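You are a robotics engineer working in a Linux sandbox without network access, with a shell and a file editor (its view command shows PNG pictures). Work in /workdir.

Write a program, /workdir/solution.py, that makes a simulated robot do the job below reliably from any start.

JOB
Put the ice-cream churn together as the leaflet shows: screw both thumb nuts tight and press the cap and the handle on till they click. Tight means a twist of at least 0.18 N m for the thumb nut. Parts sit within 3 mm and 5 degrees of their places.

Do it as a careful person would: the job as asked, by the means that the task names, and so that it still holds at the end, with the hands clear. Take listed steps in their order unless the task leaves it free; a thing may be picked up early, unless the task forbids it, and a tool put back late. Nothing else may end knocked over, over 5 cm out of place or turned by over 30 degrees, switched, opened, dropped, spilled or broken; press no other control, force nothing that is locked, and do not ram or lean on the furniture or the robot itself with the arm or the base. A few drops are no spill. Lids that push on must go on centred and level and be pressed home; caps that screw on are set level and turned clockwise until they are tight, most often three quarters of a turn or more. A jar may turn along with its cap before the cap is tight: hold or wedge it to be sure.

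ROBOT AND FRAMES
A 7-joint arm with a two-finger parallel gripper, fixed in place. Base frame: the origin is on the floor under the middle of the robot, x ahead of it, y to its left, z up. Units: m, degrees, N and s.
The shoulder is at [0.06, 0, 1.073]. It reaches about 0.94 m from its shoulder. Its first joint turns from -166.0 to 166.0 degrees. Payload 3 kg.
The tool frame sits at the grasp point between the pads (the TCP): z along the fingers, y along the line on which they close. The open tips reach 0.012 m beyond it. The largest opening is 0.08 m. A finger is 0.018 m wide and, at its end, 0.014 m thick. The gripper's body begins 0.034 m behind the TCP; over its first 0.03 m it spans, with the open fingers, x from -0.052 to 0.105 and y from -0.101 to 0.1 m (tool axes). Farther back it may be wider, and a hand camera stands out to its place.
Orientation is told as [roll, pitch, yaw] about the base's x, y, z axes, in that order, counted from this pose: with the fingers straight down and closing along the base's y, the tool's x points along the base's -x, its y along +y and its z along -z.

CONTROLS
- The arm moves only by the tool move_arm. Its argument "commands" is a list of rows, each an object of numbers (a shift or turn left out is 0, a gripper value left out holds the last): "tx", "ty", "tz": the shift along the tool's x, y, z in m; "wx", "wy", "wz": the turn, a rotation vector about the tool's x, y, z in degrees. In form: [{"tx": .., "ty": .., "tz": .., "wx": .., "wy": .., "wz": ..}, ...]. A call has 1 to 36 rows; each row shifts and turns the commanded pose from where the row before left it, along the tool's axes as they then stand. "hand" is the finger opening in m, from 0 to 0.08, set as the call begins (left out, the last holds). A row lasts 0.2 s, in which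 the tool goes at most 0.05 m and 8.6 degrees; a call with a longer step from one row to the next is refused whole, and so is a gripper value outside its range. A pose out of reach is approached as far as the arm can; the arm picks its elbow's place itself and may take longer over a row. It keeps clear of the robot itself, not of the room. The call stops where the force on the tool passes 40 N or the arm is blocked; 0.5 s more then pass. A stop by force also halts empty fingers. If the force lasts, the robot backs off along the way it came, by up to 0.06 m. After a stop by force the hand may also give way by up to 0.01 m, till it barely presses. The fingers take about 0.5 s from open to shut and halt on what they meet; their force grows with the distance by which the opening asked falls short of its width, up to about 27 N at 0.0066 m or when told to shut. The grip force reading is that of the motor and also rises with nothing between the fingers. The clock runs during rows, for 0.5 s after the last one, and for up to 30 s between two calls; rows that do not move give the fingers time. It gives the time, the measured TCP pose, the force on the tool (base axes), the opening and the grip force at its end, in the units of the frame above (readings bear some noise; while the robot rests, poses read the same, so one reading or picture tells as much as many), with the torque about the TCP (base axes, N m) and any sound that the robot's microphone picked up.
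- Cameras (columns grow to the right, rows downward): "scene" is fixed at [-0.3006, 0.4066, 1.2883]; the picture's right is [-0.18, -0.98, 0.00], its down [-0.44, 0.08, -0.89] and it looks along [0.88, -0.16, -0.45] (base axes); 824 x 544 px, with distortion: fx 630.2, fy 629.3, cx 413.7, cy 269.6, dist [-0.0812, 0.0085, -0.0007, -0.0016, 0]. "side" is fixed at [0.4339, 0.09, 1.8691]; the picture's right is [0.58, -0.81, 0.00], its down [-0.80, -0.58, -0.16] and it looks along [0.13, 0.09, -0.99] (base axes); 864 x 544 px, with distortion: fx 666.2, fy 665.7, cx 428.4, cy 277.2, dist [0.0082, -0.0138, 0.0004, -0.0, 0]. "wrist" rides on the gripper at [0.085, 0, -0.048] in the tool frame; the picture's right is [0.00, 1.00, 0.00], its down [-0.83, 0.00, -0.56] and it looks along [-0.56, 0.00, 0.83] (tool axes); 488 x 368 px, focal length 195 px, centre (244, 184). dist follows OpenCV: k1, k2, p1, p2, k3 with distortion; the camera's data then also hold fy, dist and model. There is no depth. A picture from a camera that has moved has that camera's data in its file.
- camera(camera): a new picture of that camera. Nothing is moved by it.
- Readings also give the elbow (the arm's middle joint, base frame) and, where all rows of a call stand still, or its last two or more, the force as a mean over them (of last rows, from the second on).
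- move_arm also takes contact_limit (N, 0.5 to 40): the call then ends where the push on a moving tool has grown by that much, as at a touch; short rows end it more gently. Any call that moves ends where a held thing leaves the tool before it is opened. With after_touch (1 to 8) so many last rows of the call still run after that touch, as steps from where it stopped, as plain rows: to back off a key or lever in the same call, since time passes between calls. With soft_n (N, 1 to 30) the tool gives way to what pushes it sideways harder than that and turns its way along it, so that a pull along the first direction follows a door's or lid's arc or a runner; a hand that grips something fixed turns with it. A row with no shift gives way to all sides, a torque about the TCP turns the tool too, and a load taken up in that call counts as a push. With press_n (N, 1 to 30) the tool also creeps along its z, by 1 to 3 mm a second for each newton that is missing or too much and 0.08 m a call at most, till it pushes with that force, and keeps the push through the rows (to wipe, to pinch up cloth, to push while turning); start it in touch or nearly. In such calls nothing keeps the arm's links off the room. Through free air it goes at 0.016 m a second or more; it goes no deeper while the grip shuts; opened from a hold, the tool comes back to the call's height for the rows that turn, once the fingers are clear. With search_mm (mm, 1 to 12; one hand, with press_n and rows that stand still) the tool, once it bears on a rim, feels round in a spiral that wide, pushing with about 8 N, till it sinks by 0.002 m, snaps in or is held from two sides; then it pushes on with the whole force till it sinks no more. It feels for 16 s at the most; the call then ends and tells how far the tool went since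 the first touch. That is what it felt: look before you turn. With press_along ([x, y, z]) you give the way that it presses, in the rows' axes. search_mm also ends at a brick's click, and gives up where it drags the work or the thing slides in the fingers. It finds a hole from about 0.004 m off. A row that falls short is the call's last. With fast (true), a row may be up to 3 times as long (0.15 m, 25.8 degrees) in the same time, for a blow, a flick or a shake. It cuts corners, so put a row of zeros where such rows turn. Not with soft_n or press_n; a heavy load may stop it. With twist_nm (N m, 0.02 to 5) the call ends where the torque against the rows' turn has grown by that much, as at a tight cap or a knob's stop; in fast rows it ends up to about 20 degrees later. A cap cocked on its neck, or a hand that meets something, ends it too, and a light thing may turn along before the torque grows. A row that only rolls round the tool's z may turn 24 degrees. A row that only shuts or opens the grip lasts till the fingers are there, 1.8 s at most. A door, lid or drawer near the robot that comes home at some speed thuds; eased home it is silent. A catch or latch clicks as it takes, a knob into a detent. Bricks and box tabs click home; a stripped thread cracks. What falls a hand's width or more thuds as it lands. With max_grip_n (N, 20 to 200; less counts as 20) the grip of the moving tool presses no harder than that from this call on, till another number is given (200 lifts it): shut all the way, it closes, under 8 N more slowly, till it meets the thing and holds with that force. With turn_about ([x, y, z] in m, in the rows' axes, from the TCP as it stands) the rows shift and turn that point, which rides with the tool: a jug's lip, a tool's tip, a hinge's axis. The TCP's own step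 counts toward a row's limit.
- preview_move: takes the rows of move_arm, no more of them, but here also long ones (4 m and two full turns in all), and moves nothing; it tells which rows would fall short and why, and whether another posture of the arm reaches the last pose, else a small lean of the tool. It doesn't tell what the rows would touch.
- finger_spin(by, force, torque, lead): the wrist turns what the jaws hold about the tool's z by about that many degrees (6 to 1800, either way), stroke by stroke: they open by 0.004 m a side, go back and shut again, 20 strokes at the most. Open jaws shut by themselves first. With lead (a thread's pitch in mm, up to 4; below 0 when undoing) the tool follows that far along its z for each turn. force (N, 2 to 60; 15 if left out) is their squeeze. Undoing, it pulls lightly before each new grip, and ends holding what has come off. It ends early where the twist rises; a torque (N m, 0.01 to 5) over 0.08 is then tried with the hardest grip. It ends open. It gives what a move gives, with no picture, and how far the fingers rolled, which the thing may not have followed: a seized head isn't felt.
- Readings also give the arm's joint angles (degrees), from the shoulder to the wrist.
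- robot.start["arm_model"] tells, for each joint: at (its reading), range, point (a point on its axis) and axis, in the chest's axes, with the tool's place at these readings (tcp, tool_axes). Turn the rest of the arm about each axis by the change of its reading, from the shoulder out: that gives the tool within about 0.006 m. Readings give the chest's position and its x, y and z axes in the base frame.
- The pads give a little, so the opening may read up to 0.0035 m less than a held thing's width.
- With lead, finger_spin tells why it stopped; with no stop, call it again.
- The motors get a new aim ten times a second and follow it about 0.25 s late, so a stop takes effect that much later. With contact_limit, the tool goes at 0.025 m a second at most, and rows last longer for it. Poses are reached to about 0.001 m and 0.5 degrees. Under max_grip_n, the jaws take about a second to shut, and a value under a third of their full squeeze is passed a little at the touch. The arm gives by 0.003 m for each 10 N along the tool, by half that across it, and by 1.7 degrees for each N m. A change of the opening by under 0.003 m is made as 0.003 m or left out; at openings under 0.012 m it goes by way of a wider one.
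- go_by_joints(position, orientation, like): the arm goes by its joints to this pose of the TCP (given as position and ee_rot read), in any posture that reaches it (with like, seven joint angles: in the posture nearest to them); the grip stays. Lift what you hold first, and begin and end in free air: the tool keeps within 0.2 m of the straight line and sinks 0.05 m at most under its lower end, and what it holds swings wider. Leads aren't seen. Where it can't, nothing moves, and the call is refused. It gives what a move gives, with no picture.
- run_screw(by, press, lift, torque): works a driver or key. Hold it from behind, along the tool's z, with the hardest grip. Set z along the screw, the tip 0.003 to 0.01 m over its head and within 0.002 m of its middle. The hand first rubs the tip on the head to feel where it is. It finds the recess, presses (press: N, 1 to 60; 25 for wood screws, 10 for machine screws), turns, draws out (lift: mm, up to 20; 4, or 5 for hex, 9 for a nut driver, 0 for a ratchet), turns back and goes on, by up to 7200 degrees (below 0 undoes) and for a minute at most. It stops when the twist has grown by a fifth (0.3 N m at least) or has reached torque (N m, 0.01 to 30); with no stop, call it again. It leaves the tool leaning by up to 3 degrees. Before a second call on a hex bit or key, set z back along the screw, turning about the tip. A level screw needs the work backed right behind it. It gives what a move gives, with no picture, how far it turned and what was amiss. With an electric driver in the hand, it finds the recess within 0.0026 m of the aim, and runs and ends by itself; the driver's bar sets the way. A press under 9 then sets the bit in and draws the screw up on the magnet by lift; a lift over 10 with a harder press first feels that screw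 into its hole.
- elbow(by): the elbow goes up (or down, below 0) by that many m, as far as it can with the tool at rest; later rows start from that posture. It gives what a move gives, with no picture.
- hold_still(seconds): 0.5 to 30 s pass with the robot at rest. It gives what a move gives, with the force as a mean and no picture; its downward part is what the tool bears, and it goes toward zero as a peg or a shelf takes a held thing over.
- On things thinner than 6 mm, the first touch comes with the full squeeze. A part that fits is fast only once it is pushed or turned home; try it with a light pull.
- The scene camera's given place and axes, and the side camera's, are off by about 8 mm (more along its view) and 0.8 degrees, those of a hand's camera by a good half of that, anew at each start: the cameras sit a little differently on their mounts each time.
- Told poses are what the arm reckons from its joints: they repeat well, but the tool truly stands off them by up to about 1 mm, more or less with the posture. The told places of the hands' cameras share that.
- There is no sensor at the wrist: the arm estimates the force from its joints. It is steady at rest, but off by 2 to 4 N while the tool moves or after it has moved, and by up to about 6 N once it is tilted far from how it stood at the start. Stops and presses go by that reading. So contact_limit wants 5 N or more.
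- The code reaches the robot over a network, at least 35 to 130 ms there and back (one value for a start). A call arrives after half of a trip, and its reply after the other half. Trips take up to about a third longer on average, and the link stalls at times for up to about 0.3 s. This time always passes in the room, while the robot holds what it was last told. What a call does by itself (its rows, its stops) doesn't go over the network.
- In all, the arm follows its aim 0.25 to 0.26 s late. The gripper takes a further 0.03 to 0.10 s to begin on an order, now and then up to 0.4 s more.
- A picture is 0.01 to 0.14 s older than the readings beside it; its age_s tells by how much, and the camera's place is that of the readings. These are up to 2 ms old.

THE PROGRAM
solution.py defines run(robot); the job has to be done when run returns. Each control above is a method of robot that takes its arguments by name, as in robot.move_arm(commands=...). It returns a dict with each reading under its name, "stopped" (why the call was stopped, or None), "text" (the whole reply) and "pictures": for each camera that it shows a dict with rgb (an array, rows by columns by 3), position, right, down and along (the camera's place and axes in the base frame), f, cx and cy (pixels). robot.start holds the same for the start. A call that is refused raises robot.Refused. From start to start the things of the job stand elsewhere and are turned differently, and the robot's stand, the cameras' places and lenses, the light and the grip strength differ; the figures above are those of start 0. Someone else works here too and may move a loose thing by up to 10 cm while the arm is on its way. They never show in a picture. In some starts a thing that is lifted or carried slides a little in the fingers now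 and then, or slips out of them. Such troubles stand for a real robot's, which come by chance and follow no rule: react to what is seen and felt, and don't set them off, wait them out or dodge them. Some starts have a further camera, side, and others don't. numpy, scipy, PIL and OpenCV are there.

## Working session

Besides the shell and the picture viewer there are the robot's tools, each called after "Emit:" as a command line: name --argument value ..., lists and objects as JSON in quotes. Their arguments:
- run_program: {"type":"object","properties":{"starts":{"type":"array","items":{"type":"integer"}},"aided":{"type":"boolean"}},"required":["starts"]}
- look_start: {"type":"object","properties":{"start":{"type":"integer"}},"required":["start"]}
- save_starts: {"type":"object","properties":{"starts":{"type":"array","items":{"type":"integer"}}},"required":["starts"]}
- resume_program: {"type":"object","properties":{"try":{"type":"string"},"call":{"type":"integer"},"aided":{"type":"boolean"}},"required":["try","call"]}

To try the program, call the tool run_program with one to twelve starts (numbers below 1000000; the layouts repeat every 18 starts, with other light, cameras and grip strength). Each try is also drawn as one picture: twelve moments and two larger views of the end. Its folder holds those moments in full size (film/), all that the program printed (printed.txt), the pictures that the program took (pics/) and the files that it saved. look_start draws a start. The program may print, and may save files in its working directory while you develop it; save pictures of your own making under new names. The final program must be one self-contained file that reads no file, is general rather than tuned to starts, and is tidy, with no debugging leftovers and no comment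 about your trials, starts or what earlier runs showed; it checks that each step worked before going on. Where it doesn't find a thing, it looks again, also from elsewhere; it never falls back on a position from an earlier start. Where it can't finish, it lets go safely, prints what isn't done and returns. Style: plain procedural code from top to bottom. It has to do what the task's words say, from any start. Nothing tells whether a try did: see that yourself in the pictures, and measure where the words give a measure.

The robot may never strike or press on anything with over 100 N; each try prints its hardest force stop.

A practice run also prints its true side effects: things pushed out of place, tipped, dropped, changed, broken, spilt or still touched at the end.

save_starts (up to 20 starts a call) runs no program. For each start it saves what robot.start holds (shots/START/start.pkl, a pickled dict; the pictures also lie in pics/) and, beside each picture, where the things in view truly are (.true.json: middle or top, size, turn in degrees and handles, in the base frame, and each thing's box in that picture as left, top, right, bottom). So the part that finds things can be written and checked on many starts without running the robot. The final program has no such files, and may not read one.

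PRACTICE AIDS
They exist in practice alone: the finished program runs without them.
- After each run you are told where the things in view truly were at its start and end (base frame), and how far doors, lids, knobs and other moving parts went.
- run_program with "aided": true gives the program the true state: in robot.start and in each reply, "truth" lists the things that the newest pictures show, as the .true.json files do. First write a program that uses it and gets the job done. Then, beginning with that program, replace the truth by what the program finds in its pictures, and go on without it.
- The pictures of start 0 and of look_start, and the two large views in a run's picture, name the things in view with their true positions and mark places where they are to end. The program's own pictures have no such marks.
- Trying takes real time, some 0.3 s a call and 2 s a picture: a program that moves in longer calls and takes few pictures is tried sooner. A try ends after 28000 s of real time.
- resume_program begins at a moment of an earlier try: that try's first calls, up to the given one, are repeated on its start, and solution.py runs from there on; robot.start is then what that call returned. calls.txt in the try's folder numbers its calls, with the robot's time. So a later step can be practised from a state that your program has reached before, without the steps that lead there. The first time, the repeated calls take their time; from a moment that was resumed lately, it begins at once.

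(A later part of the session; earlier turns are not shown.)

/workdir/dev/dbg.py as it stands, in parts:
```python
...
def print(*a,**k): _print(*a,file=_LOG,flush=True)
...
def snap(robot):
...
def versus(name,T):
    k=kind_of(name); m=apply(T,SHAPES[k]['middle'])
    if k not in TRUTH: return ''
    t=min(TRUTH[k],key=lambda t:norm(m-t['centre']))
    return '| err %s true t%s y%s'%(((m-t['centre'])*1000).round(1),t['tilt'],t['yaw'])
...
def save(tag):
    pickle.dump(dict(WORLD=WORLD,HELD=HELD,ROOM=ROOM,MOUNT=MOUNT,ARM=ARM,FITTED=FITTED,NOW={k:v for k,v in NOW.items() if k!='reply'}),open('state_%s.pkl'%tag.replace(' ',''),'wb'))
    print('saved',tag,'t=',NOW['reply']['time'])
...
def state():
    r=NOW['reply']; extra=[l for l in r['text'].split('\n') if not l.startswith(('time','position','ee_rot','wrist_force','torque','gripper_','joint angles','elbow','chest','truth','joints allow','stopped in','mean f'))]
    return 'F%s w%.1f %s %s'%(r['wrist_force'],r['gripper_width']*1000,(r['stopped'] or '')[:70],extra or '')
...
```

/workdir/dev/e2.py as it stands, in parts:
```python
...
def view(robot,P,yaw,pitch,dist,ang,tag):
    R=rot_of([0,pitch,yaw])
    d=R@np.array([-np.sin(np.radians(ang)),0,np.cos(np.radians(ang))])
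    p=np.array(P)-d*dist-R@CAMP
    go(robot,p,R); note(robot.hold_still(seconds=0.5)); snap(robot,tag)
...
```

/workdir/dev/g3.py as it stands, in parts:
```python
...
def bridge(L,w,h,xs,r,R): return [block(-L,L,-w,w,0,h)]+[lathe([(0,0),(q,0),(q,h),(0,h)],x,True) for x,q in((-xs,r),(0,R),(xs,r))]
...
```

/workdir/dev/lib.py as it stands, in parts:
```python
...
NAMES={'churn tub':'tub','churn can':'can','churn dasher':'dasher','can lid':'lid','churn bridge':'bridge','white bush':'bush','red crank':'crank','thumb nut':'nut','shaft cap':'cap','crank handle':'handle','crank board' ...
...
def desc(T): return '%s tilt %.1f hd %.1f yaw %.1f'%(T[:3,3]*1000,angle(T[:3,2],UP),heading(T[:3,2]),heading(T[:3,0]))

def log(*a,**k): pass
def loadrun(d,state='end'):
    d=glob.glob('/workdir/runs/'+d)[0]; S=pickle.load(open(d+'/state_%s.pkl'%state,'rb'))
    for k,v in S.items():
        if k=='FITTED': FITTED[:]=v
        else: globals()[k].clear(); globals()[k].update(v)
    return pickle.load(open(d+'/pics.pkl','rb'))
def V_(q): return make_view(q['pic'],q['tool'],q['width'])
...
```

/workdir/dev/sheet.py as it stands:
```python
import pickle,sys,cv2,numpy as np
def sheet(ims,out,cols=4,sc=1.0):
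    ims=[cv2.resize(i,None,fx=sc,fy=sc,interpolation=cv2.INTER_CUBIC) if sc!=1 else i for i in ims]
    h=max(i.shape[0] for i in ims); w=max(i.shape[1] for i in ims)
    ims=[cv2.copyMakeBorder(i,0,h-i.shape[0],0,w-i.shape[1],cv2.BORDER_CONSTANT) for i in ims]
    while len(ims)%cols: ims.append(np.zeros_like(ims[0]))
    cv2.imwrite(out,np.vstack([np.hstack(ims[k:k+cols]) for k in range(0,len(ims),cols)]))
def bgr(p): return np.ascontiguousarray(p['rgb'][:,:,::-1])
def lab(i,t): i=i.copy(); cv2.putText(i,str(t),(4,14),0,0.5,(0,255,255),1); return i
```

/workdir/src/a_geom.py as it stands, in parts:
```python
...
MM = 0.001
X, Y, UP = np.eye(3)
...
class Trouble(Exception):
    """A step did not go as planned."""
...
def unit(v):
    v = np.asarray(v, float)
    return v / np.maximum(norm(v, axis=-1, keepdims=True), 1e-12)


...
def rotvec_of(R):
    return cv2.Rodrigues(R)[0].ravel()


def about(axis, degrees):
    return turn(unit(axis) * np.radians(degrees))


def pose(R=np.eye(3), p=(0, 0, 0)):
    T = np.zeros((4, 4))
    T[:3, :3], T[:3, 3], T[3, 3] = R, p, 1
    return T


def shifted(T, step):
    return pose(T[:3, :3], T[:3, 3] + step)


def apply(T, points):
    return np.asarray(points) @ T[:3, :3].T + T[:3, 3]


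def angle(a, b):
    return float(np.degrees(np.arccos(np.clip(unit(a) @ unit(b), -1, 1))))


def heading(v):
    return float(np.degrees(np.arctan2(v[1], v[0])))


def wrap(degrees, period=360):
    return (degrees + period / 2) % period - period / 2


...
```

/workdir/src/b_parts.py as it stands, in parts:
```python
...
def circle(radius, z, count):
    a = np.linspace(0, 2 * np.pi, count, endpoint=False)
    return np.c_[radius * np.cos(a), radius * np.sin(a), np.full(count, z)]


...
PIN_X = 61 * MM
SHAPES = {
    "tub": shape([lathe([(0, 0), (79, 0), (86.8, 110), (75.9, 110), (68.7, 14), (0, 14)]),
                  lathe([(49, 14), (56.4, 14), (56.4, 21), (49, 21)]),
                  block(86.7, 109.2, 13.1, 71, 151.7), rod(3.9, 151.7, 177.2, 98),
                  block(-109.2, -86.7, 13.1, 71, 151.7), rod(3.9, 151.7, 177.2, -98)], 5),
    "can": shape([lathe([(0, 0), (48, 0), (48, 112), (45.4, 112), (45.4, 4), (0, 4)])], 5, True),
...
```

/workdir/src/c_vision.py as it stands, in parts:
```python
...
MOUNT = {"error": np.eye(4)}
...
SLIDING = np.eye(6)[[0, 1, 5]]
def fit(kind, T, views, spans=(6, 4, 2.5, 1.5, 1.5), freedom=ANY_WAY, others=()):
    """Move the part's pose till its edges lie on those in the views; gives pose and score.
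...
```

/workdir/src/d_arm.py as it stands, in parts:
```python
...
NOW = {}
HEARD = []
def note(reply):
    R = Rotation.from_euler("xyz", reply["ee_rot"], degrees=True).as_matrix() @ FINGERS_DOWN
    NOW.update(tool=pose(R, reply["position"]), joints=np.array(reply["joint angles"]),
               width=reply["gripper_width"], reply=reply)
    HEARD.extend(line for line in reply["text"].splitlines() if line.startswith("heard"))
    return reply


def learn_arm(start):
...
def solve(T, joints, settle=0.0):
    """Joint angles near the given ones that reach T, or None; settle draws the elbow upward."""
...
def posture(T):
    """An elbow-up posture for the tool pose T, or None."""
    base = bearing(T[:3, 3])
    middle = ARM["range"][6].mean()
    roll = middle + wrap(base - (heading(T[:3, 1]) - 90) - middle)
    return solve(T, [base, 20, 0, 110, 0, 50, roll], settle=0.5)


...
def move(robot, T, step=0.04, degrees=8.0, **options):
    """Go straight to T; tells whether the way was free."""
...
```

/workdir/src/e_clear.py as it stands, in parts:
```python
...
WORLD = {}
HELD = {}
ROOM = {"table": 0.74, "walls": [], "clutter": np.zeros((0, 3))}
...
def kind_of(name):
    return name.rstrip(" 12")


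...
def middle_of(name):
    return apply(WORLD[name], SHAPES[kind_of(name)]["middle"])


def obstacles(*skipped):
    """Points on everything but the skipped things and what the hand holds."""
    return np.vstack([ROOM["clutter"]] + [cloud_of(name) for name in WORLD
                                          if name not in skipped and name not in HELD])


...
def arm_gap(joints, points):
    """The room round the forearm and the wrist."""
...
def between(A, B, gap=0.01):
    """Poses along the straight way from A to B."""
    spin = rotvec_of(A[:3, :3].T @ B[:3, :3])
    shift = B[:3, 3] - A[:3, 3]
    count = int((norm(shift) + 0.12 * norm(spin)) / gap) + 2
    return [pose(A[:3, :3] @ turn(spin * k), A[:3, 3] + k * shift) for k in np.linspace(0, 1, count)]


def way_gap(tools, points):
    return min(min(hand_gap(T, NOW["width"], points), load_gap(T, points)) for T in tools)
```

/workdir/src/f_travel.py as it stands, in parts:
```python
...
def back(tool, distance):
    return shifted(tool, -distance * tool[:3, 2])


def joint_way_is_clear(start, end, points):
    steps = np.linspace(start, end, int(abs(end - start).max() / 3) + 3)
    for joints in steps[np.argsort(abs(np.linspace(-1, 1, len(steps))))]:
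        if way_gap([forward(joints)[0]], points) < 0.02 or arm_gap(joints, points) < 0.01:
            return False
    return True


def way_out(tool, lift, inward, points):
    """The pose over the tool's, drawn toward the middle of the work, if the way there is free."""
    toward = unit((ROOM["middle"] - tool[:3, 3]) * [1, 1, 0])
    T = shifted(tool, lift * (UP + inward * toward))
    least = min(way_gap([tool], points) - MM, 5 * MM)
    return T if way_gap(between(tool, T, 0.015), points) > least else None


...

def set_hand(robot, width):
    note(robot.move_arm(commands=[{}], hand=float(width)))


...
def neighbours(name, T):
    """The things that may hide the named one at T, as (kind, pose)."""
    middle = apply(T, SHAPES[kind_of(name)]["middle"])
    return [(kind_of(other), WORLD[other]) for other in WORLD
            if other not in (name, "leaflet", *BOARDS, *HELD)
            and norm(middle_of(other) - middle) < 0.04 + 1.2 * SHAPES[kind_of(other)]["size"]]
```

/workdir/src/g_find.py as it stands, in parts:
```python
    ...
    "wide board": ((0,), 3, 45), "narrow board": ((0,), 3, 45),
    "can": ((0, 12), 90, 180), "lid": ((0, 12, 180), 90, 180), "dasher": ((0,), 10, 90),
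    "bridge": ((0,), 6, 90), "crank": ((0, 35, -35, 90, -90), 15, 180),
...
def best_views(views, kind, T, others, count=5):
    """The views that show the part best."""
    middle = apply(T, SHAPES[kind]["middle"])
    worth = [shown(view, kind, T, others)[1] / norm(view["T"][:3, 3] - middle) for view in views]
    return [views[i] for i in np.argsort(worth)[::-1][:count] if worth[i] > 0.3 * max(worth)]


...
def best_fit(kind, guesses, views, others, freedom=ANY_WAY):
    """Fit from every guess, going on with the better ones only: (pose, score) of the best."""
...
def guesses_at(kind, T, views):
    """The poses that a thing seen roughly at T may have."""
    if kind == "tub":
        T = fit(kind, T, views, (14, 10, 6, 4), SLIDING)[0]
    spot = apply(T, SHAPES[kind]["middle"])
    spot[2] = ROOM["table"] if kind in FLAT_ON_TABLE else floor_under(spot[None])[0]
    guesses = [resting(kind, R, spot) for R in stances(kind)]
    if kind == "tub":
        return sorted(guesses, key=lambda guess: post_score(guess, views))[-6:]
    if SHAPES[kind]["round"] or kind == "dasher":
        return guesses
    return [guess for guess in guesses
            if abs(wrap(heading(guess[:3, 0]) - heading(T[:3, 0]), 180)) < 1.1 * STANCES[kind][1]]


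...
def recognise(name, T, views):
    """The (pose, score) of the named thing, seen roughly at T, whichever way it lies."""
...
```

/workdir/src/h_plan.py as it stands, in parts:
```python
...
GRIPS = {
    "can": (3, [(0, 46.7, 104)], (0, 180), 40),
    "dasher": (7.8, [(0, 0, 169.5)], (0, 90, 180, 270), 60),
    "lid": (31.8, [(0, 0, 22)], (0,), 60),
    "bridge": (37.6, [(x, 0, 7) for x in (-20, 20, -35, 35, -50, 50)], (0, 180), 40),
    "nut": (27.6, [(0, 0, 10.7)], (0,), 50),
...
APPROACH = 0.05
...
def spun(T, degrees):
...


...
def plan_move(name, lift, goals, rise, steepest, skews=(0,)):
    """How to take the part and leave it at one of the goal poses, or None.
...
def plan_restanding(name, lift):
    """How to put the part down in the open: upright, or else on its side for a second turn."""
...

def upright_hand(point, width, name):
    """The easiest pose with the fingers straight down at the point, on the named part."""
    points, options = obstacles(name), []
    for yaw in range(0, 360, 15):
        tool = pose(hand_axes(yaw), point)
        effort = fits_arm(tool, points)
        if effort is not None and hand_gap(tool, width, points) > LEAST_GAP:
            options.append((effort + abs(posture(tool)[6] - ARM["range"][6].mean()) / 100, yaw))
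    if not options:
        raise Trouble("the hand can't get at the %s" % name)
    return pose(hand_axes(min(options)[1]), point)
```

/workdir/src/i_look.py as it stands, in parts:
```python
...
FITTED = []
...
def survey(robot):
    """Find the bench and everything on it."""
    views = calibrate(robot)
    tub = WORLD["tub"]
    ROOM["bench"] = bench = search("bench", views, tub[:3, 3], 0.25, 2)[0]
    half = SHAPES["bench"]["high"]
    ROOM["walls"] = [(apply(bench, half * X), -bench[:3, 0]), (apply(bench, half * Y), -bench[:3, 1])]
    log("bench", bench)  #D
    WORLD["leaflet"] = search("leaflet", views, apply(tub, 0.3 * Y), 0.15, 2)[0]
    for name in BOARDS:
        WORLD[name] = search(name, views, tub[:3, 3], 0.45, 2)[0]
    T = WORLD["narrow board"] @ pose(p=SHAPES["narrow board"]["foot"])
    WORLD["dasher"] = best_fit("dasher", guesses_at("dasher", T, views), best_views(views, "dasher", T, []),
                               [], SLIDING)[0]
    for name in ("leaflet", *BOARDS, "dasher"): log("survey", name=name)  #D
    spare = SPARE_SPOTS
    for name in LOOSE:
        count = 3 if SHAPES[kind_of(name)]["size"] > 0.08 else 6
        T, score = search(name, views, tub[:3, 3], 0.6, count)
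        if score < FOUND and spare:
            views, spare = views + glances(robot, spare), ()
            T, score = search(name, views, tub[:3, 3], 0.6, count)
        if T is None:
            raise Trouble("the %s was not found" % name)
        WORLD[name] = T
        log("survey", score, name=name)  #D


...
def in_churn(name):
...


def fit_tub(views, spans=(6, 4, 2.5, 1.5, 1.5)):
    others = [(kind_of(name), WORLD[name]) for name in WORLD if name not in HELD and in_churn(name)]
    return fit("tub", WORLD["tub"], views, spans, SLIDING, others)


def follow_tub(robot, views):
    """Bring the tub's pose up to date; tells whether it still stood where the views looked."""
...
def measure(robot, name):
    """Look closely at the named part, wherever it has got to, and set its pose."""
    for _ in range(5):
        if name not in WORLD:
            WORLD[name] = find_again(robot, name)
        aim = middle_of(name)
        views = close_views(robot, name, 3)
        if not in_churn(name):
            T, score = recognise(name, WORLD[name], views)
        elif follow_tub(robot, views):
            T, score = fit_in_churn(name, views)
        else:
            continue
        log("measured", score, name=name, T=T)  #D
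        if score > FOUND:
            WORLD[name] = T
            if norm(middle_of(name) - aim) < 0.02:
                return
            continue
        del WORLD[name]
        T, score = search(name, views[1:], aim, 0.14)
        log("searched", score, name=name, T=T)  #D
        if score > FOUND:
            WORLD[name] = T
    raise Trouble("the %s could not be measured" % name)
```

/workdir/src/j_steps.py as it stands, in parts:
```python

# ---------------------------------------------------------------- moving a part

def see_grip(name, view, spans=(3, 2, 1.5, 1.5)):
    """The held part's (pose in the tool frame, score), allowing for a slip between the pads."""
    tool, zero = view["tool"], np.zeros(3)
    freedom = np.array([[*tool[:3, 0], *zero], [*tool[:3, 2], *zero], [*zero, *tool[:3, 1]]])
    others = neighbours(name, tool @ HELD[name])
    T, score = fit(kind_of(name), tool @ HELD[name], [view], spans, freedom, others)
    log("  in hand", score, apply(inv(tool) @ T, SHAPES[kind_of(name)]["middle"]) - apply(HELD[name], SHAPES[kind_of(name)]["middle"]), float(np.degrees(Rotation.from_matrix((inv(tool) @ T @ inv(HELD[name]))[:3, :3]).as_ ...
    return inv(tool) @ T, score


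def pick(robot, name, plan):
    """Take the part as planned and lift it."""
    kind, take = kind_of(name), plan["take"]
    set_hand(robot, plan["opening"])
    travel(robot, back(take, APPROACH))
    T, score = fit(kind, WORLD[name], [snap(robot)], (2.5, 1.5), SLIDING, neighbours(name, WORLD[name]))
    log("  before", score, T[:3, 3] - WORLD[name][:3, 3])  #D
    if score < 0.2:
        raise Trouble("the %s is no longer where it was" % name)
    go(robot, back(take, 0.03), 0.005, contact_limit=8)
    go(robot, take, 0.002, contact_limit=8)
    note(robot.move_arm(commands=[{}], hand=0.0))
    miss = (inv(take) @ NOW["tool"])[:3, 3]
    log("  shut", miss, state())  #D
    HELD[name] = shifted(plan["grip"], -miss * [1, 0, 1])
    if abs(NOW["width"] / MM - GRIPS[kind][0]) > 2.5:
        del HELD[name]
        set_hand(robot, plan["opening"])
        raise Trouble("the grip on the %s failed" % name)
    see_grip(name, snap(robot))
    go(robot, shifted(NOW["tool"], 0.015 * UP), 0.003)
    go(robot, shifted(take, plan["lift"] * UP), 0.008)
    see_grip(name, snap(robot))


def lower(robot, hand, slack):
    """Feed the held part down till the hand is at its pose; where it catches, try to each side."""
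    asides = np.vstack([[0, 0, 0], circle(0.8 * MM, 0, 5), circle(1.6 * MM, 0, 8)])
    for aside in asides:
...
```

```bash
cd /workdir; grep -A12 "measured lid" runs/024_start26/log.txt | cut -c1-200; grep -n "held thing left" -B3 -A3 runs/024_start26/calls.txt | cut -c1-250 | head; sed -n 60,80p runs/024_start26/calls.txt | cut -c1-160; cat dev/pv.py
```

```text
[389 c174 p55] measured lid 0.35 [314.5 261.7 740.3] t0.7 h34 y-42.4 | err [ 0.7 -0.2  0.8] true t0 y141.0
[389 c174 p55]   off seat  lid [-231.9  -82.7 -117.8] 0.74 5.04
[389 c185 p55] plan  lid (np.float64(5.9), '[320.3 263.7 769.2] t139.3 h-161 y-161.4', '[550.8 348.4 887.1] t140.0 h-137 y-137.5', array([-14.,   0.,  26.]), 0.047799999999999995, 0.047799999999999995
[412 c185 p56]   before  0.49 [ 0.4 -0.   0. ]
[418 c185 p56]   shut  [0.7 0.1 0.1] F[0.9, 2.5, 1.8] w30.7  
[419 c185 p57]   in hand  0.54 [ 0.4 -0.  -0.3] -0.47 w30.7 believed | err [ 0.7 -0.2 -0.1] true t0 y141.0
[424 c185 p58]   in hand  0.49 [ 0.   0.  -0.2] -0.62 w30.7 believed | err [ 0.1  0.1 -0. ] true t0 y141.0
[429 c185 p59]   in hand  0.52 [-1.6 -0.   2. ] -1.02 w30.7 believed | err [0.7 0.5 3.1] true t2 y166.0
[429 c185 p59]   hover tub  0.28 [0.4 0.3 0. ] | err [ 0.4  0.1 -0.7] true t0 y-48.0
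[450 c185 p59]   lowered  [0. 0. 0.] [-0.4  0.2  3. ] F[0.9, 1.4, 1.7] w30.7 stopped in row 25: the force on the tool changed by as much as was ask 
[454 c185 p59]   lowered  [0.8 0.  0. ] [0.7 0.1 3.3] F[1.2, 1.5, 2.4] w30.7 stopped in row 7: the force on the tool changed by as much as was aske 
[457 c185 p59]   lowered  [0.2 0.8 0. ] [0.4 0.7 3. ] F[-0.1, 2.8, 2.4] w30.7 stopped in row 6: the force on the tool changed by as much as was aske 
[461 c185 p59]   lowered  [-0.6  0.5  0. ] [-0.6  0.5  3. ] F[0.0, 2.4, 1.4] w30.7 stopped in row 7: the force on the tool changed by as much as was aske 
60 111.4 s go_by_joints
61 112.2 s move_arm
62 113.3 s hold_still
63 113.3 s camera
64 116.7 s go_by_joints
65 117.5 s move_arm
66 118.5 s hold_still
67 118.6 s camera
68 121.7 s move_arm
69 122.8 s move_arm
70 123.9 s hold_still
71 124.0 s camera
72 125.6 s move_arm
73 129.2 s move_arm
74 130.2 s move_arm
75 131.2 s hold_still
76 131.3 s camera
77 133.1 s move_arm
78 134.5 s move_arm
79 135.6 s hold_still
80 135.7 s camera
# pv.py run idx... : show the program's own pictures with the believed poses drawn in
from lib import *
import glob
run=glob.glob('/workdir/runs/%s*'%sys.argv[1])[0]
P=pickle.load(open(run+'/pics.pkl','rb')); print(len(P))
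plain='-p' in sys.argv; idx=[int(a) for a in sys.argv[2:] if a!='-p'] or range(len(P))
ims=[]
for i in idx:
    q=P[i]; MOUNT['error']=q['mount']; v=make_view(q['pic'],q['tool'],q['width'])
    W=dict(q['world']); W.update({k:q['tool']@g for k,g in q['held'].items()})
    items=[(kind_of(k),T) for k,T in W.items()]
    ims.append(lab(draw([] if plain else items,v,others=items,whole=2 if len(idx)<=4 else 1),i))
sheet(ims,'/workdir/v/t.png',2 if len(idx)<=4 else 4)
```

```bash
cd /workdir/dev; cat > t_grip.py <<'E'
from lib import *
def slipfit(name, view, grip):
    kind, tool = kind_of(name), view["tool"]
    axis, T = tool[:3, 1], tool @ grip
    down = unit(np.cross(axis, np.cross(axis, UP)))
    arm = apply(T, SHAPES[kind]['middle']) - tool[:3, 3]
    freedom = np.array([[*down, 0,0,0], [*np.cross(axis, arm), *axis]])
    others = neighbours(name, T)
    out=[]
    for d in (0,3,6,9):
        for a in (0,8,-8,16,-16):
            g=shifted(tool @ pose(about(Y, a)) @ grip, d * MM * down)
            F,s=fit(kind, g, [view], (3, 2, 1.5), freedom, others)
            C=inv(tool)@F@inv(grip)
            out.append((s,(tool[:3,:3]@C[:3,3])@down*1000,np.degrees(rotvec_of(C[:3,:3])[1])))
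    s0=fit(kind,T,[view],(1.5,),freedom*1e-9+0,others)[1] if 0 else 0
    return out
for run in sys.argv[1:]:
    P=loadrun(run); print(run)
    for i,q in enumerate(P):
        for name,grip in q['held'].items():
            if q['width']<0.001: continue
            WORLD.clear(); WORLD.update(q['world']); HELD.clear(); HELD.update(q['held']); MOUNT['error']=q['mount']
            o=slipfit(name,V_(q),grip); b=max(o)
            m=apply(q['tool']@grip,SHAPES[kind_of(name)]['middle'])
            ts=[t for t in q['truth'] if NAMES[t['name']]==kind_of(name)]
            t=min(ts,key=lambda t:norm(m-t['centre'])) if ts else None
            print(' %3d %-7s first %.2f %5.1f %5.1f  best %.2f %5.1f %5.1f'%(i,name,*o[0],*b), '| true drop %.1f tilt %s (bel %.0f)'%((m-t['centre'])[2]*1000,t['tilt'],angle((q['tool']@grip)[:3,2],UP)) if t else '')
E
export OMP_NUM_THREADS=1 OPENBLAS_NUM_THREADS=1; (python3 t_grip.py 024_start25 024_start18 > /tmp/a.txt 2>&1 &  python3 t_grip.py 024_start19 024_start26 > /tmp/b.txt 2>&1; wait); cat /tmp/a.txt /tmp/b.txt
```

```text
024_start25
  20 can     first 0.62   0.3  -0.3  best 0.62   0.3  -0.3 | true drop 0.4 tilt 0 (bel 0)
  21 can     first 0.62   0.0  -0.1  best 0.62   0.0  -0.1 | true drop 0.7 tilt 0 (bel 0)
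  22 can     first 0.47   0.1  -0.2  best 0.47   0.1  -0.2 | true drop 0.9 tilt 0 (bel 0)
  23 can     first 0.52  -0.1   0.3  best 0.52  -0.1   0.3 | true drop 0.5 tilt 0 (bel 0)
  31 dasher  first 0.55  -0.2  -0.4  best 0.55  -0.2  -0.4 | true drop -0.3 tilt 0 (bel 0)
  32 dasher  first 0.47   0.0  -0.8  best 0.47  -0.1  -1.5 | true drop 0.3 tilt 0 (bel 0)
  33 dasher  first 0.46  -0.3  -0.3  best 0.46  -0.3  -0.3 | true drop 0.5 tilt 0 (bel 0)
  34 dasher  first 0.42  -0.1  -0.1  best 0.42  -0.6  -6.5 | true drop -0.2 tilt 0 (bel 0)
  42 lid     first 0.59  -0.2  -0.2  best 0.60  -0.2  -0.1 | true drop 0.2 tilt 0 (bel 0)
  43 lid     first 0.51  -0.4   0.0  best 0.52  -0.4   0.1 | true drop -0.0 tilt 0 (bel 0)
  44 lid     first 0.59   0.2  -0.2  best 0.59   0.2  -0.1 | true drop 0.1 tilt 0 (bel 0)
  45 lid     first 0.62  -0.3  -0.1  best 0.62  -0.3  -0.0 | true drop 0.2 tilt 0 (bel 0)
  53 bridge  first 0.60  -0.1   0.1  best 0.60  -0.1   0.1 | true drop 0.2 tilt 4 (bel 4)
  54 bridge  first 0.54   0.2  -0.1  best 0.56   0.2  -0.0 | true drop 0.4 tilt 4 (bel 4)
  55 bridge  first 0.46   0.1  -0.4  best 0.48  -0.8   0.5 | true drop -0.2 tilt 1 (bel 0)
  56 bridge  first 0.66  -0.3   0.0  best 0.66  -0.3   0.0 | true drop 0.3 tilt 0 (bel 0)
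  68 nut 1   first 0.65  -0.1  -0.4  best 0.66  -0.1  -0.4 | true drop 0.7 tilt 0 (bel 1)
  69 nut 1   first 0.71   0.0  -0.7  best 0.71   0.0  -0.7 | true drop 0.7 tilt 0 (bel 1)
  70 nut 1   first 0.69  -0.2  -0.7  best 0.69  -0.2  -0.7 | true drop 0.2 tilt 1 (bel 0)
  71 nut 1   first 0.55  -0.4   0.7  best 0.56  -0.3   0.6 | true drop 1.1 tilt 0 (bel 0)
  82 nut 2   first 0.56  -0.5   0.4  best 0.56  -0.5   0.4 | true drop 0.1 tilt 1 (bel 1)
  83 nut 2   first 0.62  -0.5   0.8  best 0.63  -0.5   0.8 | true drop -0.0 tilt 1 (bel 1)
  84 nut 2   first 0.62  -0.6   1.2  best 0.62  -0.6   1.2 | true drop 0.5 tilt 1 (bel 0)
  85 nut 2   first 0.67  -0.7   0.5  best 0.67  -0.7   0.5 | true drop 0.4 tilt 0 (bel 0)
  96 bush    first 0.45  -0.0  -0.3  best 0.45  -0.0  -0.3 | true drop 0.1 tilt 0 (bel 0)
  97 bush    first 0.35  -0.3   0.4  best 0.35  -0.3   0.3 | true drop 0.0 tilt 0 (bel 0)
  98 bush    first 0.61  -0.1   0.2  best 0.61  -0.1   0.2 | true drop 0.1 tilt 0 (bel 0)
  99 bush    first 0.49  -0.2  -0.5  best 0.49  -0.2  -0.5 | true drop 0.9 tilt 0 (bel 0)
 107 crank   first 0.52  -0.6   0.3  best 0.52  -0.6   0.3 | true drop 0.3 tilt 0 (bel 0)
 108 crank   first 0.47  -0.5   0.4  best 0.47  -0.5   0.4 | true drop -0.0 tilt 0 (bel 0)
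 109 crank   first 0.56  -0.5   1.6  best 0.56  -0.5   1.6 | true drop 0.1 tilt 0 (bel 0)
 110 crank   first 0.55  -0.4  -0.4  best 0.55  -0.4  -0.4 | true drop 0.2 tilt 0 (bel 0)
 118 cap     first 0.50  -0.2   0.5  best 0.50  -0.1   0.4 | true drop 0.2 tilt 0 (bel 1)
 119 cap     first 0.60   0.0   0.4  best 0.60   0.0   0.4 | true drop 0.5 tilt 0 (bel 1)
 120 cap     first 0.54  -0.3   0.7  best 0.54  -0.3   0.7 | true drop 0.6 tilt 0 (bel 0)
 121 cap     first 0.53  -0.2   0.4  best 0.53  -0.1   0.7 | true drop 0.6 tilt 1 (bel 0)
 132 handle  first 0.58  -1.0  -0.7  best 0.62  -0.5  -0.6 | true drop 0.6 tilt 87 (bel 86)
 133 handle  first 0.54  -0.9  -0.2  best 0.60  -0.4  -0.5 | true drop 1.3 tilt 87 (bel 87)
 134 handle  first 0.56  -0.0  -0.2  best 0.56  -0.0  -0.2 | true drop 1.0 tilt 4 (bel 4)
 135 handle  first 0.56   0.1   0.5  best 0.57   0.1   0.5 | true drop 0.5 tilt 4 (bel 4)
024_start18
  23 can     first 0.51   0.7  -0.0  best 0.51   0.7  -0.0 | true drop 0.9 tilt 0 (bel 0)
  24 can     first 0.52   0.8   0.0  best 0.52   0.8   0.0 | true drop 0.6 tilt 0 (bel 0)
  25 can     first 0.24   0.0  -0.4  best 0.43   3.4  -0.5 | true drop 4.0 tilt 1 (bel 0)
024_start19
  20 can     first 0.52   0.3  -0.3  best 0.52   0.3  -0.3 | true drop -0.0 tilt 0 (bel 0)
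  21 can     first 0.54   0.2  -0.1  best 0.54   0.2  -0.1 | true drop 0.8 tilt 0 (bel 0)
  22 can     first 0.42   0.1  -0.1  best 0.42   0.1  -0.1 | true drop 0.2 tilt 0 (bel 0)
  23 can     first 0.48   1.0   0.1  best 0.48   1.0   0.1 | true drop 0.5 tilt 0 (bel 0)
  31 dasher  first 0.49  -0.0  -0.2  best 0.49  -0.0  -0.2 | true drop -0.3 tilt 0 (bel 0)
  32 dasher  first 0.49  -0.0  -0.0  best 0.49   0.2  -0.1 | true drop 0.5 tilt 0 (bel 0)
  33 dasher  first 0.52   0.1  -0.3  best 0.52   0.1  -0.3 | true drop -0.3 tilt 0 (bel 0)
  34 dasher  first 0.49   0.2  -0.4  best 0.49   0.2  -0.4 | true drop -0.4 tilt 0 (bel 0)
  42 lid     first 0.51  -0.1  -0.7  best 0.51  -0.1  -0.7 | true drop -0.1 tilt 0 (bel 1)
  43 lid     first 0.47   0.8  -0.3  best 0.47   0.8  -0.3 | true drop 1.0 tilt 1 (bel 0)
  44 lid     first 0.59   0.3  -0.6  best 0.59   0.4  -0.5 | true drop 0.1 tilt 1 (bel 0)
  45 lid     first 0.73   0.6   0.2  best 0.73   0.6   0.2 | true drop 0.1 tilt 0 (bel 0)
  53 bridge  first 0.37  -0.4   0.7  best 0.37  -0.4   0.7 | true drop -0.4 tilt 0 (bel 1)
  54 bridge  first 0.38  -0.3  -1.2  best 0.38  -0.3  -1.2 | true drop 1.4 tilt 2 (bel 0)
  55 bridge  first 0.38  -0.9  -0.8  best 0.38  -0.9  -0.8 | true drop 1.5 tilt 2 (bel 0)
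  56 bridge  first 0.40  -0.9   0.4  best 0.40  -0.9   0.4 | true drop 0.6 tilt 0 (bel 0)
  64 nut 1   first 0.64   0.0   1.3  best 0.64   0.0   1.3 | true drop 0.0 tilt 0 (bel 2)
  65 nut 1   first 0.66  -0.0   1.4  best 0.67  -0.2   2.5 | true drop 0.0 tilt 1 (bel 1)
  66 nut 1   first 0.61  -0.2   1.3  best 0.61  -0.2   1.3 | true drop -0.3 tilt 2 (bel 0)
  67 nut 1   first 0.63  -0.3  -0.2  best 0.63  -0.3  -0.2 | true drop 0.5 tilt 0 (bel 0)
  78 nut 2   first 0.22   0.1  -0.8  best 0.22   0.1  -1.0 | true drop 0.2 tilt 46 (bel 48)
  79 nut 2   first 0.42   0.5  -0.3  best 0.42   0.5  -0.2 | true drop 0.8 tilt 46 (bel 48)
024_start26
  21 can     first 0.40  -0.1  -0.7  best 0.40  -0.1  -0.7 | true drop -0.3 tilt 0 (bel 0)
  35 can     first 0.43  -0.2   0.0  best 0.43  -0.2   0.0 | true drop -0.4 tilt 9 (bel 9)
  36 can     first 0.38  -0.2   0.3  best 0.38   1.2  -0.4 | true drop -0.2 tilt 9 (bel 9)
  37 can     first 0.27  -0.0  -0.2  best 0.27  -0.0  -0.2 | true drop 0.5 tilt 0 (bel 0)
  38 can     first 0.38   0.0  -0.0  best 0.38   0.0  -0.0 | true drop 0.1 tilt 0 (bel 0)
  46 dasher  first 0.39   0.4  -0.1  best 0.39   0.5  -0.1 | true drop -0.4 tilt 0 (bel 0)
  47 dasher  first 0.40   0.2  -0.2  best 0.40   0.2  -0.2 | true drop 0.1 tilt 0 (bel 0)
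  48 dasher  first 0.41  -0.7  -0.1  best 0.41  -0.7  -0.1 | true drop 0.2 tilt 0 (bel 0)
  49 dasher  first 0.34   0.3  -0.6  best 0.34   0.3  -0.6 | true drop -0.4 tilt 0 (bel 0)
  57 lid     first 0.53  -0.5  -0.1  best 0.53  -0.5  -0.1 | true drop -0.1 tilt 0 (bel 1)
  58 lid     first 0.49  -0.2  -0.5  best 0.49  -0.2  -0.5 | true drop -0.0 tilt 0 (bel 1)
  59 lid     first 0.51   2.5  -0.6  best 0.51   2.5  -0.6 | true drop 3.1 tilt 2 (bel 1)
```

```bash
cd /workdir/dev; cat > t_trav.py <<'E'
from lib import *
P=loadrun('024_start19'); name='nut 2'
held=HELD.pop(name); plan=plan_restanding(name,0.04); HELD[name]=held
goal=shifted(plan['goal']@inv(held),plan['rise']*UP); here=NOW['tool']; pts=obstacles()
print(desc(here),desc(goal),desc(plan['goal']),NOW['joints'],posture(goal))
for T in (here,goal):
    print('gap',way_gap([T],pts))
    for lift in (0.04,0.08,.13,.2,.28):
        print(lift,[ (lambda A:None if A is None else (round(way_gap([A],pts),3),(lambda q:None if q is None else round(arm_gap(q,pts),3))(posture(A))))(way_out(T,lift,k,pts)) for k in (0,.5,1)])
E
python3 t_trav.py
```

```text
[678.  219.1 796.6] tilt 157.7 hd 137.4 yaw -42.9 [348.55 420.64 796.73] tilt 160.0 hd 180.0 yaw 180.0 [337.17 420.64 763.33] tilt 90.0 hd 0.0 yaw 0.0 [  13.2   46.5    2.5   89.5   20.1   57.9 -134.9] [ 51.92  27.31   0.19 124.5   23.1   43.16  33.1 ]
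gap 0.004444994524121284
0.04 [None, None, None]
0.08 [None, None, None]
0.13 [None, None, None]
0.2 [None, None, None]
0.28 [None, None, None]
gap 0.026999999329447747
0.04 [(np.float64(0.027), np.float64(0.098)), (np.float64(0.027), np.float64(0.086)), (np.float64(0.026), np.float64(0.077))]
0.08 [(np.float64(0.027), np.float64(0.13)), (np.float64(0.027), np.float64(0.113)), None]
0.13 [(np.float64(0.027), np.float64(0.174)), (np.float64(0.027), np.float64(0.156)), None]
0.2 [(np.float64(0.027), np.float64(0.239)), (np.float64(0.027), np.float64(0.21)), None]
0.28 [(np.float64(0.027), np.float64(0.315)), (np.float64(0.027), np.float64(0.28)), None]
```

```bash
cd /workdir; python3 - <<'E'
def sub(f,a,b):
    s=open(f).read(); assert a in s,(f,a); open(f,'w').write(s.replace(a,b,1))
def cut(f,a,b,new):
    s=open(f).read(); i=s.index(a); j=s.index(b,i) if b else len(s); open(f,'w').write(s[:i]+new+s[j:])
cut('src/f_travel.py','def way_out','def set_hand','''def exits(tool):
    """(cost, pose) of the places over the tool's where a way across the bench may begin or end."""
    toward = unit((ROOM["middle"] - tool[:3, 3]) * [1, 1, 0])
    slants = [UP, UP + toward / 2, UP + toward, -tool[:3, 2], *circle(0.7, 1, 6)]
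    return [(0, tool)] + [(lift * norm(slant) + 0.05 * norm(slant[:2]), shifted(tool, lift * slant))
                          for lift in (0.04, 0.08, 0.13, 0.2, 0.28, 0.38) for slant in slants]


def travel(robot, goal):
    """Bring the tool to goal: straight where that is free, else up, across and down."""
    points, here = obstacles(), NOW["tool"]
    joints = posture(goal)
    if joints is None or way_gap([goal], points) < 2 * MM:
        raise Trouble("a pose is out of reach")
    if abs(joints - NOW["joints"]).max() < 25 and way_gap(between(here, goal), points) > 0.01:
        return go(robot, goal)
    ends = exits(here), exits(goal)

    @cache
    def joints_at(side, index):
        tool, T = ends[side][0][1], ends[side][index][1]
        least = min(way_gap([tool], points) - MM, 5 * MM)
        if way_gap([T], points) < 0.02 or way_gap(between(tool, T, 0.015), points) < least:
            return None
        return posture(T) if side else solve(T, NOW["joints"])

    pairs = product(range(len(ends[0])), repeat=2)
    for i, j in sorted(pairs, key=lambda pair: ends[0][pair[0]][0] + ends[1][pair[1]][0]):
        start, end = joints_at(0, i), joints_at(1, j)
        if start is not None and end is not None and joint_way_is_clear(start, end, points):
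            if i:
                go(robot, ends[0][i][1])
            if not by_joints(robot, ends[1][j][1], end):
                raise Trouble("the arm was stopped on its way")
            return go(robot, goal)
    raise Trouble("no free way was found")


def go(robot, goal, step=0.03, **options):
    """Go straight to goal; a stop before it is a trouble."""
    if not move(robot, goal, step, **options) and norm((NOW["tool"] - goal)[:3, 3]) > 1.5 * MM:
        raise Trouble("the hand was stopped: %s" % NOW["reply"]["stopped"])


''')
sub('src/i_look.py','''    others = [(kind_of(name), WORLD[name]) for name in WORLD if name not in HELD and in_churn(name)]
    return fit(''','''    others = [(kind_of(name), WORLD[name]) for name in WORLD if name not in HELD and in_churn(name)]
    others += [(kind_of(name), NOW["tool"] @ grip) for name, grip in HELD.items()]
    return fit(''')
open('src/j_steps.py','w').write('''

# ---------------------------------------------------------------- moving a part

def still_held(name):
    return abs(NOW["width"] / MM - GRIPS[kind_of(name)][0]) < 2.5


def follow_grip(name, view):
    """See whether the held part has slid down or swung between the pads, and note how it sits."""
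    if not still_held(name):
        raise Trouble("it slipped out of the fingers")
    kind, tool, grip = kind_of(name), view["tool"], HELD[name]
    axis, others = tool[:3, 1], neighbours(name, tool @ grip)
    down = unit(np.cross(axis, np.cross(axis, UP)))
    arm = tool[:3, :3] @ apply(grip, SHAPES[kind]["middle"])
    freedom = np.array([[*down, 0, 0, 0], [*np.cross(axis, arm), *axis]])
    fits = [fit(kind, shifted(tool @ pose(about(Y, swung)) @ grip, slid * MM * down), [view],
                (3, 2, 1.5), freedom, others)
            for slid, swung in product((0, 3, 6, 9), (0, 8, -8, 16, -16))]
    T, score = max(fits, key=lambda f: f[1])
    if score < fits[0][1] + 0.06:
        T, score = fits[0]
    change = inv(tool) @ T @ inv(grip)
    log("  in hand %.2f slid %.1f swung %.1f" % (score, tool[:3, :3] @ change[:3, 3] @ down * 1000, np.degrees(rotvec_of(change[:3, :3])[1])), "w%.1f" % (NOW["width"] * 1000), "believed", versus(name, tool @ grip))  #D
    if score < 0.15:
        raise Trouble("it is not seen in the fingers")
    slipped = norm(change[:3, 3]) > 1.3 * MM or angle(change[:3, 2], UP) > 2.5
    if slipped:
        HELD[name] = inv(tool) @ T
        log("  SLIPPED")  #D
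    return slipped


def pick(robot, name, plan):
    """Take the part as planned and lift it."""
    kind, take = kind_of(name), plan["take"]
    set_hand(robot, plan["opening"])
    travel(robot, back(take, APPROACH))
    T, score = fit(kind, WORLD[name], [snap(robot)], (2.5, 1.5), SLIDING, neighbours(name, WORLD[name]))
    log("  before", score, T[:3, 3] - WORLD[name][:3, 3])  #D
    if score < 0.2 or norm((T - WORLD[name])[:3, 3]) > 2 * MM:
        raise Trouble("it is no longer where it was")
    go(robot, back(take, 0.03), 0.005, contact_limit=8)
    go(robot, take, 0.002, contact_limit=8)
    set_hand(robot, 0.0)
    miss = (inv(take) @ NOW["tool"])[:3, 3]
    log("  shut", miss, state())  #D
    free = still_held(name) and (not in_churn(name) or move(
        robot, shifted(NOW["tool"], 6 * MM * UP), MM, contact_limit=10))
    if not free:
        set_hand(robot, plan["opening"])
        raise Trouble("it could not be taken")
    HELD[name] = shifted(plan["grip"], -miss * [1, 0, 1])
    go(robot, shifted(take, 0.015 * UP), 0.003)
    go(robot, shifted(take, plan["lift"] * UP), 0.008)
    follow_grip(name, snap(robot))


def lower(robot, name, goal, slack):
    """Feed the held part down onto its goal; where it catches, try a little to each side."""
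    nudges = [pose(p=p) for p in [(0, 0, 0), *circle(0.8 * MM, 0, 5), *circle(1.6 * MM, 0, 8)]]
    if name == "crank":
        nudges[1:1] = [pose(about(UP, twist)) for twist in (5, -5, 10, -10)]

    def height():
        return (NOW["tool"] @ HELD[name] - goal)[2, 3]

    for count, nudge in enumerate(nudges):
        if count:
            free = height() + 3 * MM
            go(robot, shifted(NOW["tool"], 3 * MM * UP))
            go(robot, shifted(goal @ nudge @ inv(HELD[name]), free * UP))
        move(robot, shifted(goal @ nudge @ inv(HELD[name]), -4 * MM * UP), MM, contact_limit=6)
        log("  lowered", count, (NOW["tool"] @ HELD[name] - goal)[:3, 3], state())  #D
        if height() > slack or not still_held(name):
            follow_grip(name, snap(robot))
        if height() < -3 * MM:
            raise Trouble("nothing was felt under it")
        if height() < slack:
            return
    raise Trouble("it did not go home")


def release(robot, name, opening):
    WORLD[name] = NOW["tool"] @ HELD.pop(name)
    set_hand(robot, opening)
    go(robot, back(NOW["tool"], 0.015), 0.003)
    go(robot, back(NOW["tool"], APPROACH - 0.015), 0.01)


def deliver(robot, name, goal, rise, opening):
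    """Carry the held part over its goal, lower it and let it go."""
    over = shifted(goal, rise * UP)
    into_churn = goal[2, 3] > ROOM["table"] + 0.012 and norm((goal - WORLD["tub"])[:2, 3]) < 0.11
    travel(robot, over @ inv(HELD[name]))
    for _ in range(3):
        go(robot, over @ inv(HELD[name]))
        view = snap(robot)
        if not follow_grip(name, view):
            break
    if into_churn:
        T, score = fit_tub([view], (3, 2, 1.5))
        log("  hover tub", score, T[:3, 3] - WORLD["tub"][:3, 3], versus("tub", WORLD["tub"]))  #D
        if score < 0.15 or norm((T - WORLD["tub"])[:3, 3]) > 2 * MM:
            raise Trouble("the tub is no longer where it was")
    lower(robot, name, goal, (2.5 if into_churn or name == "dasher" else 10) * MM)
    release(robot, name, opening)


def carry(robot, name, plan):
    """Move the part as planned; one that can't be left at its goal is put back."""
    try:
        pick(robot, name, plan)
        deliver(robot, name, plan["goal"], plan["rise"], plan["release"])
    except Trouble as trouble:
        log("  carry:", trouble, state())  #D
        if name in HELD and still_held(name):
            short = plan["rise"] - (NOW["tool"] @ HELD[name] - plan["goal"])[2, 3]
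            if norm((NOW["tool"] @ HELD[name] - plan["goal"])[:2, 3]) < 0.01 and short > 0:
                go(robot, shifted(NOW["tool"], short * UP), 0.003)
            deliver(robot, name, WORLD[name], plan["lift"], plan["opening"])
        raise


def let_go(robot):
    """Set down what the hand still holds, and draw back; a part that fell is to be sought anew."""
    for name in list(HELD):
        if still_held(name):
            move(robot, shifted(NOW["tool"], (ROOM["table"] - NOW["tool"][2, 3]) * UP), 2 * MM,
                 contact_limit=6)
            set_hand(robot, min(NOW["width"] + 0.012, 0.08))
        fell_from = NOW["tool"] @ HELD.pop(name)
        WORLD[name] = seat_of(name)
        if norm((fell_from - WORLD[name])[:2, 3]) > 0.012:
            del WORLD[name]
    move(robot, back(NOW["tool"], 0.03), 0.005, contact_limit=8)


# ---------------------------------------------------------------- the assembly

# name: (the part it is centred on, x and z of its place on the tub, the height it is lowered from), mm
SEATS = {
    "can": ("tub", 0, 14, 110),
    "dasher": ("can", 0, 18, 120),
    "lid": ("can", 0, 118.5, 95),
    "bridge": ("tub", 0, 151.9, 62),
    "nut 1": ("tub", 98, 164, 20),
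    "nut 2": ("tub", -98, 164, 20),
    "bush": ("bridge", 0, 153.8, 60),
    "crank": ("bush", 0, 175.3, 38),
    "cap": ("bush", 0, 194.5, 20),
    "handle": ("crank", 61, 185, 30),
}
THREAD = 7 * MM
FAST = set()


def top_of(name):
    return apply(WORLD[name], SHAPES[kind_of(name)]["high"] * UP)


def askew(name):
    """By how many degrees the part is turned from the line of the bridge."""
    return wrap(heading(WORLD[name][:3, 0]) - heading(WORLD["tub"][:3, 0]), 180)


def seat_of(name):
    """The pose that the part is to end in."""
    base, x, z, _ = SEATS[name]
    if name == "handle":
        return WORLD[base] @ pose(p=[PIN_X, 0, 10 * MM])
    T = WORLD["tub"] @ pose(about(UP, askew("dasher") if name == "crank" else 0), [x * MM, 0, z * MM])
    return shifted(T, (top_of(base) - top_of("tub")) * [1, 1, 0])


def height_over_seat(name):
    """How far the part stands over its place; infinite if it is beside it, tilted or turned."""
    kind, T, seat = kind_of(name), WORLD[name], seat_of(name)
    off = T[:3, 3] - seat[:3, 3]
    if kind != "crank":
        off = middle_of(name) - apply(seat, SHAPES[kind]["middle"])
    yaw = wrap(heading(T[:3, 0]) - heading(seat[:3, 0]), 180 if kind == "bridge" else 360)
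    log("  off seat", name, off, angle(T[:3, 2], seat[:3, 2]), float(yaw))  #D
    turned = abs(yaw) > {"dasher": 3, "bridge": 3, "crank": 25}.get(kind, 360)
    tilted = angle(T[:3, 2], seat[:3, 2]) > (3 if SHAPES[kind]["size"] > 0.1 else 6)
    return np.inf if norm(off[:2]) > 3 * MM or tilted or turned else off[2]


def fetch(robot, name):
    """Bring the part to its place, or first stand it where a grip for that can be had."""
    kind, seat, rise = kind_of(name), seat_of(name), SEATS[name][3] * MM
    if kind == "nut":
        seat = shifted(seat, THREAD * UP)
    lift = max(seat[2, 3] + rise - WORLD[name][2, 3], 0.02) if in_churn(name) else 0.04
    spins = range(0, 360, 30) if SHAPES[kind]["round"] else (0, 180) if kind == "bridge" else (0,)
    plan = plan_move(name, lift, [spun(seat, spin) for spin in spins], rise, GRIPS[kind][3])
    if not plan: log("restanding")  #D
    plan = plan or plan_restanding(name, lift)
    log("plan", name, round(float(plan["cost"]), 1), desc(plan["take"]), "->", desc(plan["goal"] @ inv(plan["grip"])), plan["grip"][:3, 3], "goal tilt %.0f" % angle(plan["goal"][:3, 2], UP))  #D
    FAST.discard(name)
    HEARD.clear()
    carry(robot, name, plan)


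def screw_down(robot, name):
    """Turn the nut until it is tight; one that was tight too early is first undone a little."""
    tool = upright_hand(top_of(name) - MM * UP, 0.042, name)
    lowest = seat_of(name)[2, 3] + 14.5 * MM
    set_hand(robot, 0.042)
    travel(robot, back(tool, 0.03))
    go(robot, tool, 0.002, contact_limit=8)
    if name in FAST:
        FAST.discard(name)
        note(robot.finger_spin(by=-360, force=60, lead=-1.25))
    for _ in range(6):
        reply = note(robot.finger_spin(by=720, force=60, torque=0.3, lead=1.25))
        log("  spun", reply["fingers rolled"], NOW["tool"][:3, 3] - seat_of(name)[:3, 3], state()[:90])  #D
        if "torque asked for" in (reply["stopped"] or ""):
            FAST.add(name)
            break
        if NOW["tool"][2, 3] < lowest:
            go(robot, shifted(NOW["tool"], (lowest + MM - NOW["tool"][2, 3]) * UP))
    go(robot, back(NOW["tool"], 0.04), 0.008)


def clicked():
    return any("snap" in sound or "click" in sound for sound in HEARD)


def press_home(robot, name):
    """Push on the part with the shut fingertips until it clicks."""
    tool = upright_hand(top_of(name) + 0.014 * UP, 0.0, name)
    set_hand(robot, 0.0)
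    travel(robot, back(tool, 0.02))
    go(robot, tool, 0.004, contact_limit=8)
    for force in (10, 15, 20, 25, 30):
        note(robot.move_arm(commands=[{}] * 10, press_n=force))
        log("  pressed", force, NOW["tool"][:3, 3] - tool[:3, 3], state())  #D
        if clicked():
            FAST.add(name)
            break
    go(robot, back(tool, 0.03), 0.005)


def straighten_crank(robot):
    """Where the crank has got turned from the line of the bridge, set it back by its hub."""
    for _ in range(3):
        measure(robot, "crank")
        log("  crank askew", float(askew("crank")))  #D
        if abs(askew("crank")) < 2.5:
            return
        hub = apply(WORLD["crank"], 15 * MM * UP)
        sides = heading(WORLD["crank"][:3, 0]), heading(-WORLD["crank"][:3, 0])
        tool = upright_hand(hub, 0.04, "crank", sides)
        set_hand(robot, 0.04)
        travel(robot, back(tool, APPROACH))
        go(robot, tool, 0.002, contact_limit=8)
        set_hand(robot, 0.0)
        go(robot, tool @ pose(about(UP, askew("crank"))), degrees=2)
        change = NOW["tool"] @ inv(tool)
        for name in {"crank", "handle"} & set(FITTED):
            WORLD[name] = change @ WORLD[name]
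        set_hand(robot, 0.04)
        go(robot, back(NOW["tool"], APPROACH), 0.005)
        set_hand(robot, 0.08)


def install(robot, name):
    """Look at the part and do what is still missing, until it sits fast at its place."""
    fasten = {"nut": screw_down, "cap": press_home, "handle": press_home}.get(kind_of(name))
    disturbed = False
    for _ in range(12):
        try:
            set_hand(robot, 0.08)
            measure(robot, name)
            if disturbed and not in_churn(name):
                measure(robot, SEATS[name][0])
            disturbed, height = False, height_over_seat(name)
            if height < 2 * MM and (name in FAST or not fasten):
                return
            if fasten and height < THREAD + 3 * MM:
                fasten(robot, name)
            else:
                fetch(robot, name)
        except (Trouble, robot.Refused) as trouble:
            print("%s: %s; trying again" % (name, trouble))
            log("TROUBLE", state())  #D
            disturbed = True
            let_go(robot)
    raise Trouble("the %s could not be fitted" % name)


def run(robot):
    learn_arm(robot.start)
    try:
        survey(robot)
        save("survey")  #D
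        assemble(robot)
        print("The churn is put together.")
    except (Trouble, robot.Refused) as trouble:
        missing = [name for name in SEATS if name not in FITTED] or ["the last check of the crank"]
        print("Stopped: %s. Not done: %s." % (trouble, ", ".join(missing)))
    move(robot, shifted(NOW["tool"], 0.05 * UP), 0.01, contact_limit=8)


def assemble(robot):
    for name in SEATS:
        if name in FITTED: continue  #D
        install(robot, name)
        FITTED.append(name)
        if name in ("cap", "handle"):
            straighten_crank(robot)
        save(name)  #D
''')
sub('src/h_plan.py','''def upright_hand(point, width, name):
    """The easiest pose with the fingers straight down at the point, on the named part."""
    points, options = obstacles(name), []
    for yaw in range(0, 360, 15):''','''def upright_hand(point, width, name, yaws=range(0, 360, 15)):
    """The easiest pose with the fingers straight down at the point, on the named part."""
    points, options = obstacles(name), []
    for yaw in yaws:''')
sub('src/i_look.py','''        if not in_churn(name):
            T, score = recognise(name, WORLD[name], views)
        elif''','''        if name == "tub":
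            if follow_tub(robot, views):
                return
            continue
        if not in_churn(name):
            T, score = recognise(name, WORLD[name], views)
        elif''')
sub('src/g_find.py','"dasher": ((0,), 10, 90),','"dasher": ((0, 89, -89), 10, 90),')
sub('src/i_look.py','''    WORLD["dasher"] = best_fit("dasher", guesses_at("dasher", T, views), best_views(views, "dasher", T, []),
                               [], SLIDING)[0]''','''    guesses = [spun(T, yaw) for yaw in range(-90, 90, 10)]
    WORLD["dasher"] = best_fit("dasher", guesses, best_views(views, "dasher", T, []), [], SLIDING)[0]''')
sub('src/g_find.py','''    if SHAPES[kind]["round"] or kind == "dasher":
        return guesses
''','''    if SHAPES[kind]["round"] or kind == "dasher":
        return guesses
''')
sub('dev/dbg.py',"FITTED=FITTED,NOW","FITTED=FITTED,FAST=FAST,NOW")
E
grep -n "FAST\|FITTED" dev/lib.py; ./build.sh dev/dbg.py; cd dev; sed -i "s/        if k=='FITTED': FITTED\[:\]=v/        if k=='FITTED': FITTED[:]=v/" lib.py; cat > t_trav.py <<'E'
from lib import *
P=loadrun('024_start19'); name='nut 2'
held=HELD.pop(name); plan=plan_restanding(name,0.04); HELD[name]=held
goal=shifted(plan['goal']@inv(held),plan['rise']*UP)
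def go(r,T,*a,**k): print('go',desc(T))
def by_joints(r,T,j): print('joints',desc(T)); return True
t=time.time(); travel(None,goal); print(time.time()-t)
E
python3 t_trav.py
```

```text
38:        if k=='FITTED': FITTED[:]=vTraceback (most recent call last):
  File "/workdir/dev/t_trav.py", line 7, in <module>
    t=time.time(); travel(None,goal); print(time.time()-t)
                   ~~~~~~^^^^^^^^^^^
  File "/workdir/src/f_travel.py", line 51, in travel
    go(robot, ends[0][i][1])
    ~~^^^^^^^^^^^^^^^^^^^^^^
  File "/workdir/src/f_travel.py", line 60, in go
    if not move(robot, goal, step, **options) and norm((NOW["tool"] - goal)[:3, 3]) > 1.5 * MM:
           ~~~~^^^^^^^^^^^^^^^^^^^^^^^^^^^^^^
  File "/workdir/src/d_arm.py", line 86, in move
    if note(robot.move_arm(commands=rows[i:i + 36], **options))["stopped"]:
            ^^^^^^^^^^^^^^
AttributeError: 'NoneType' object has no attribute 'move_arm'
```

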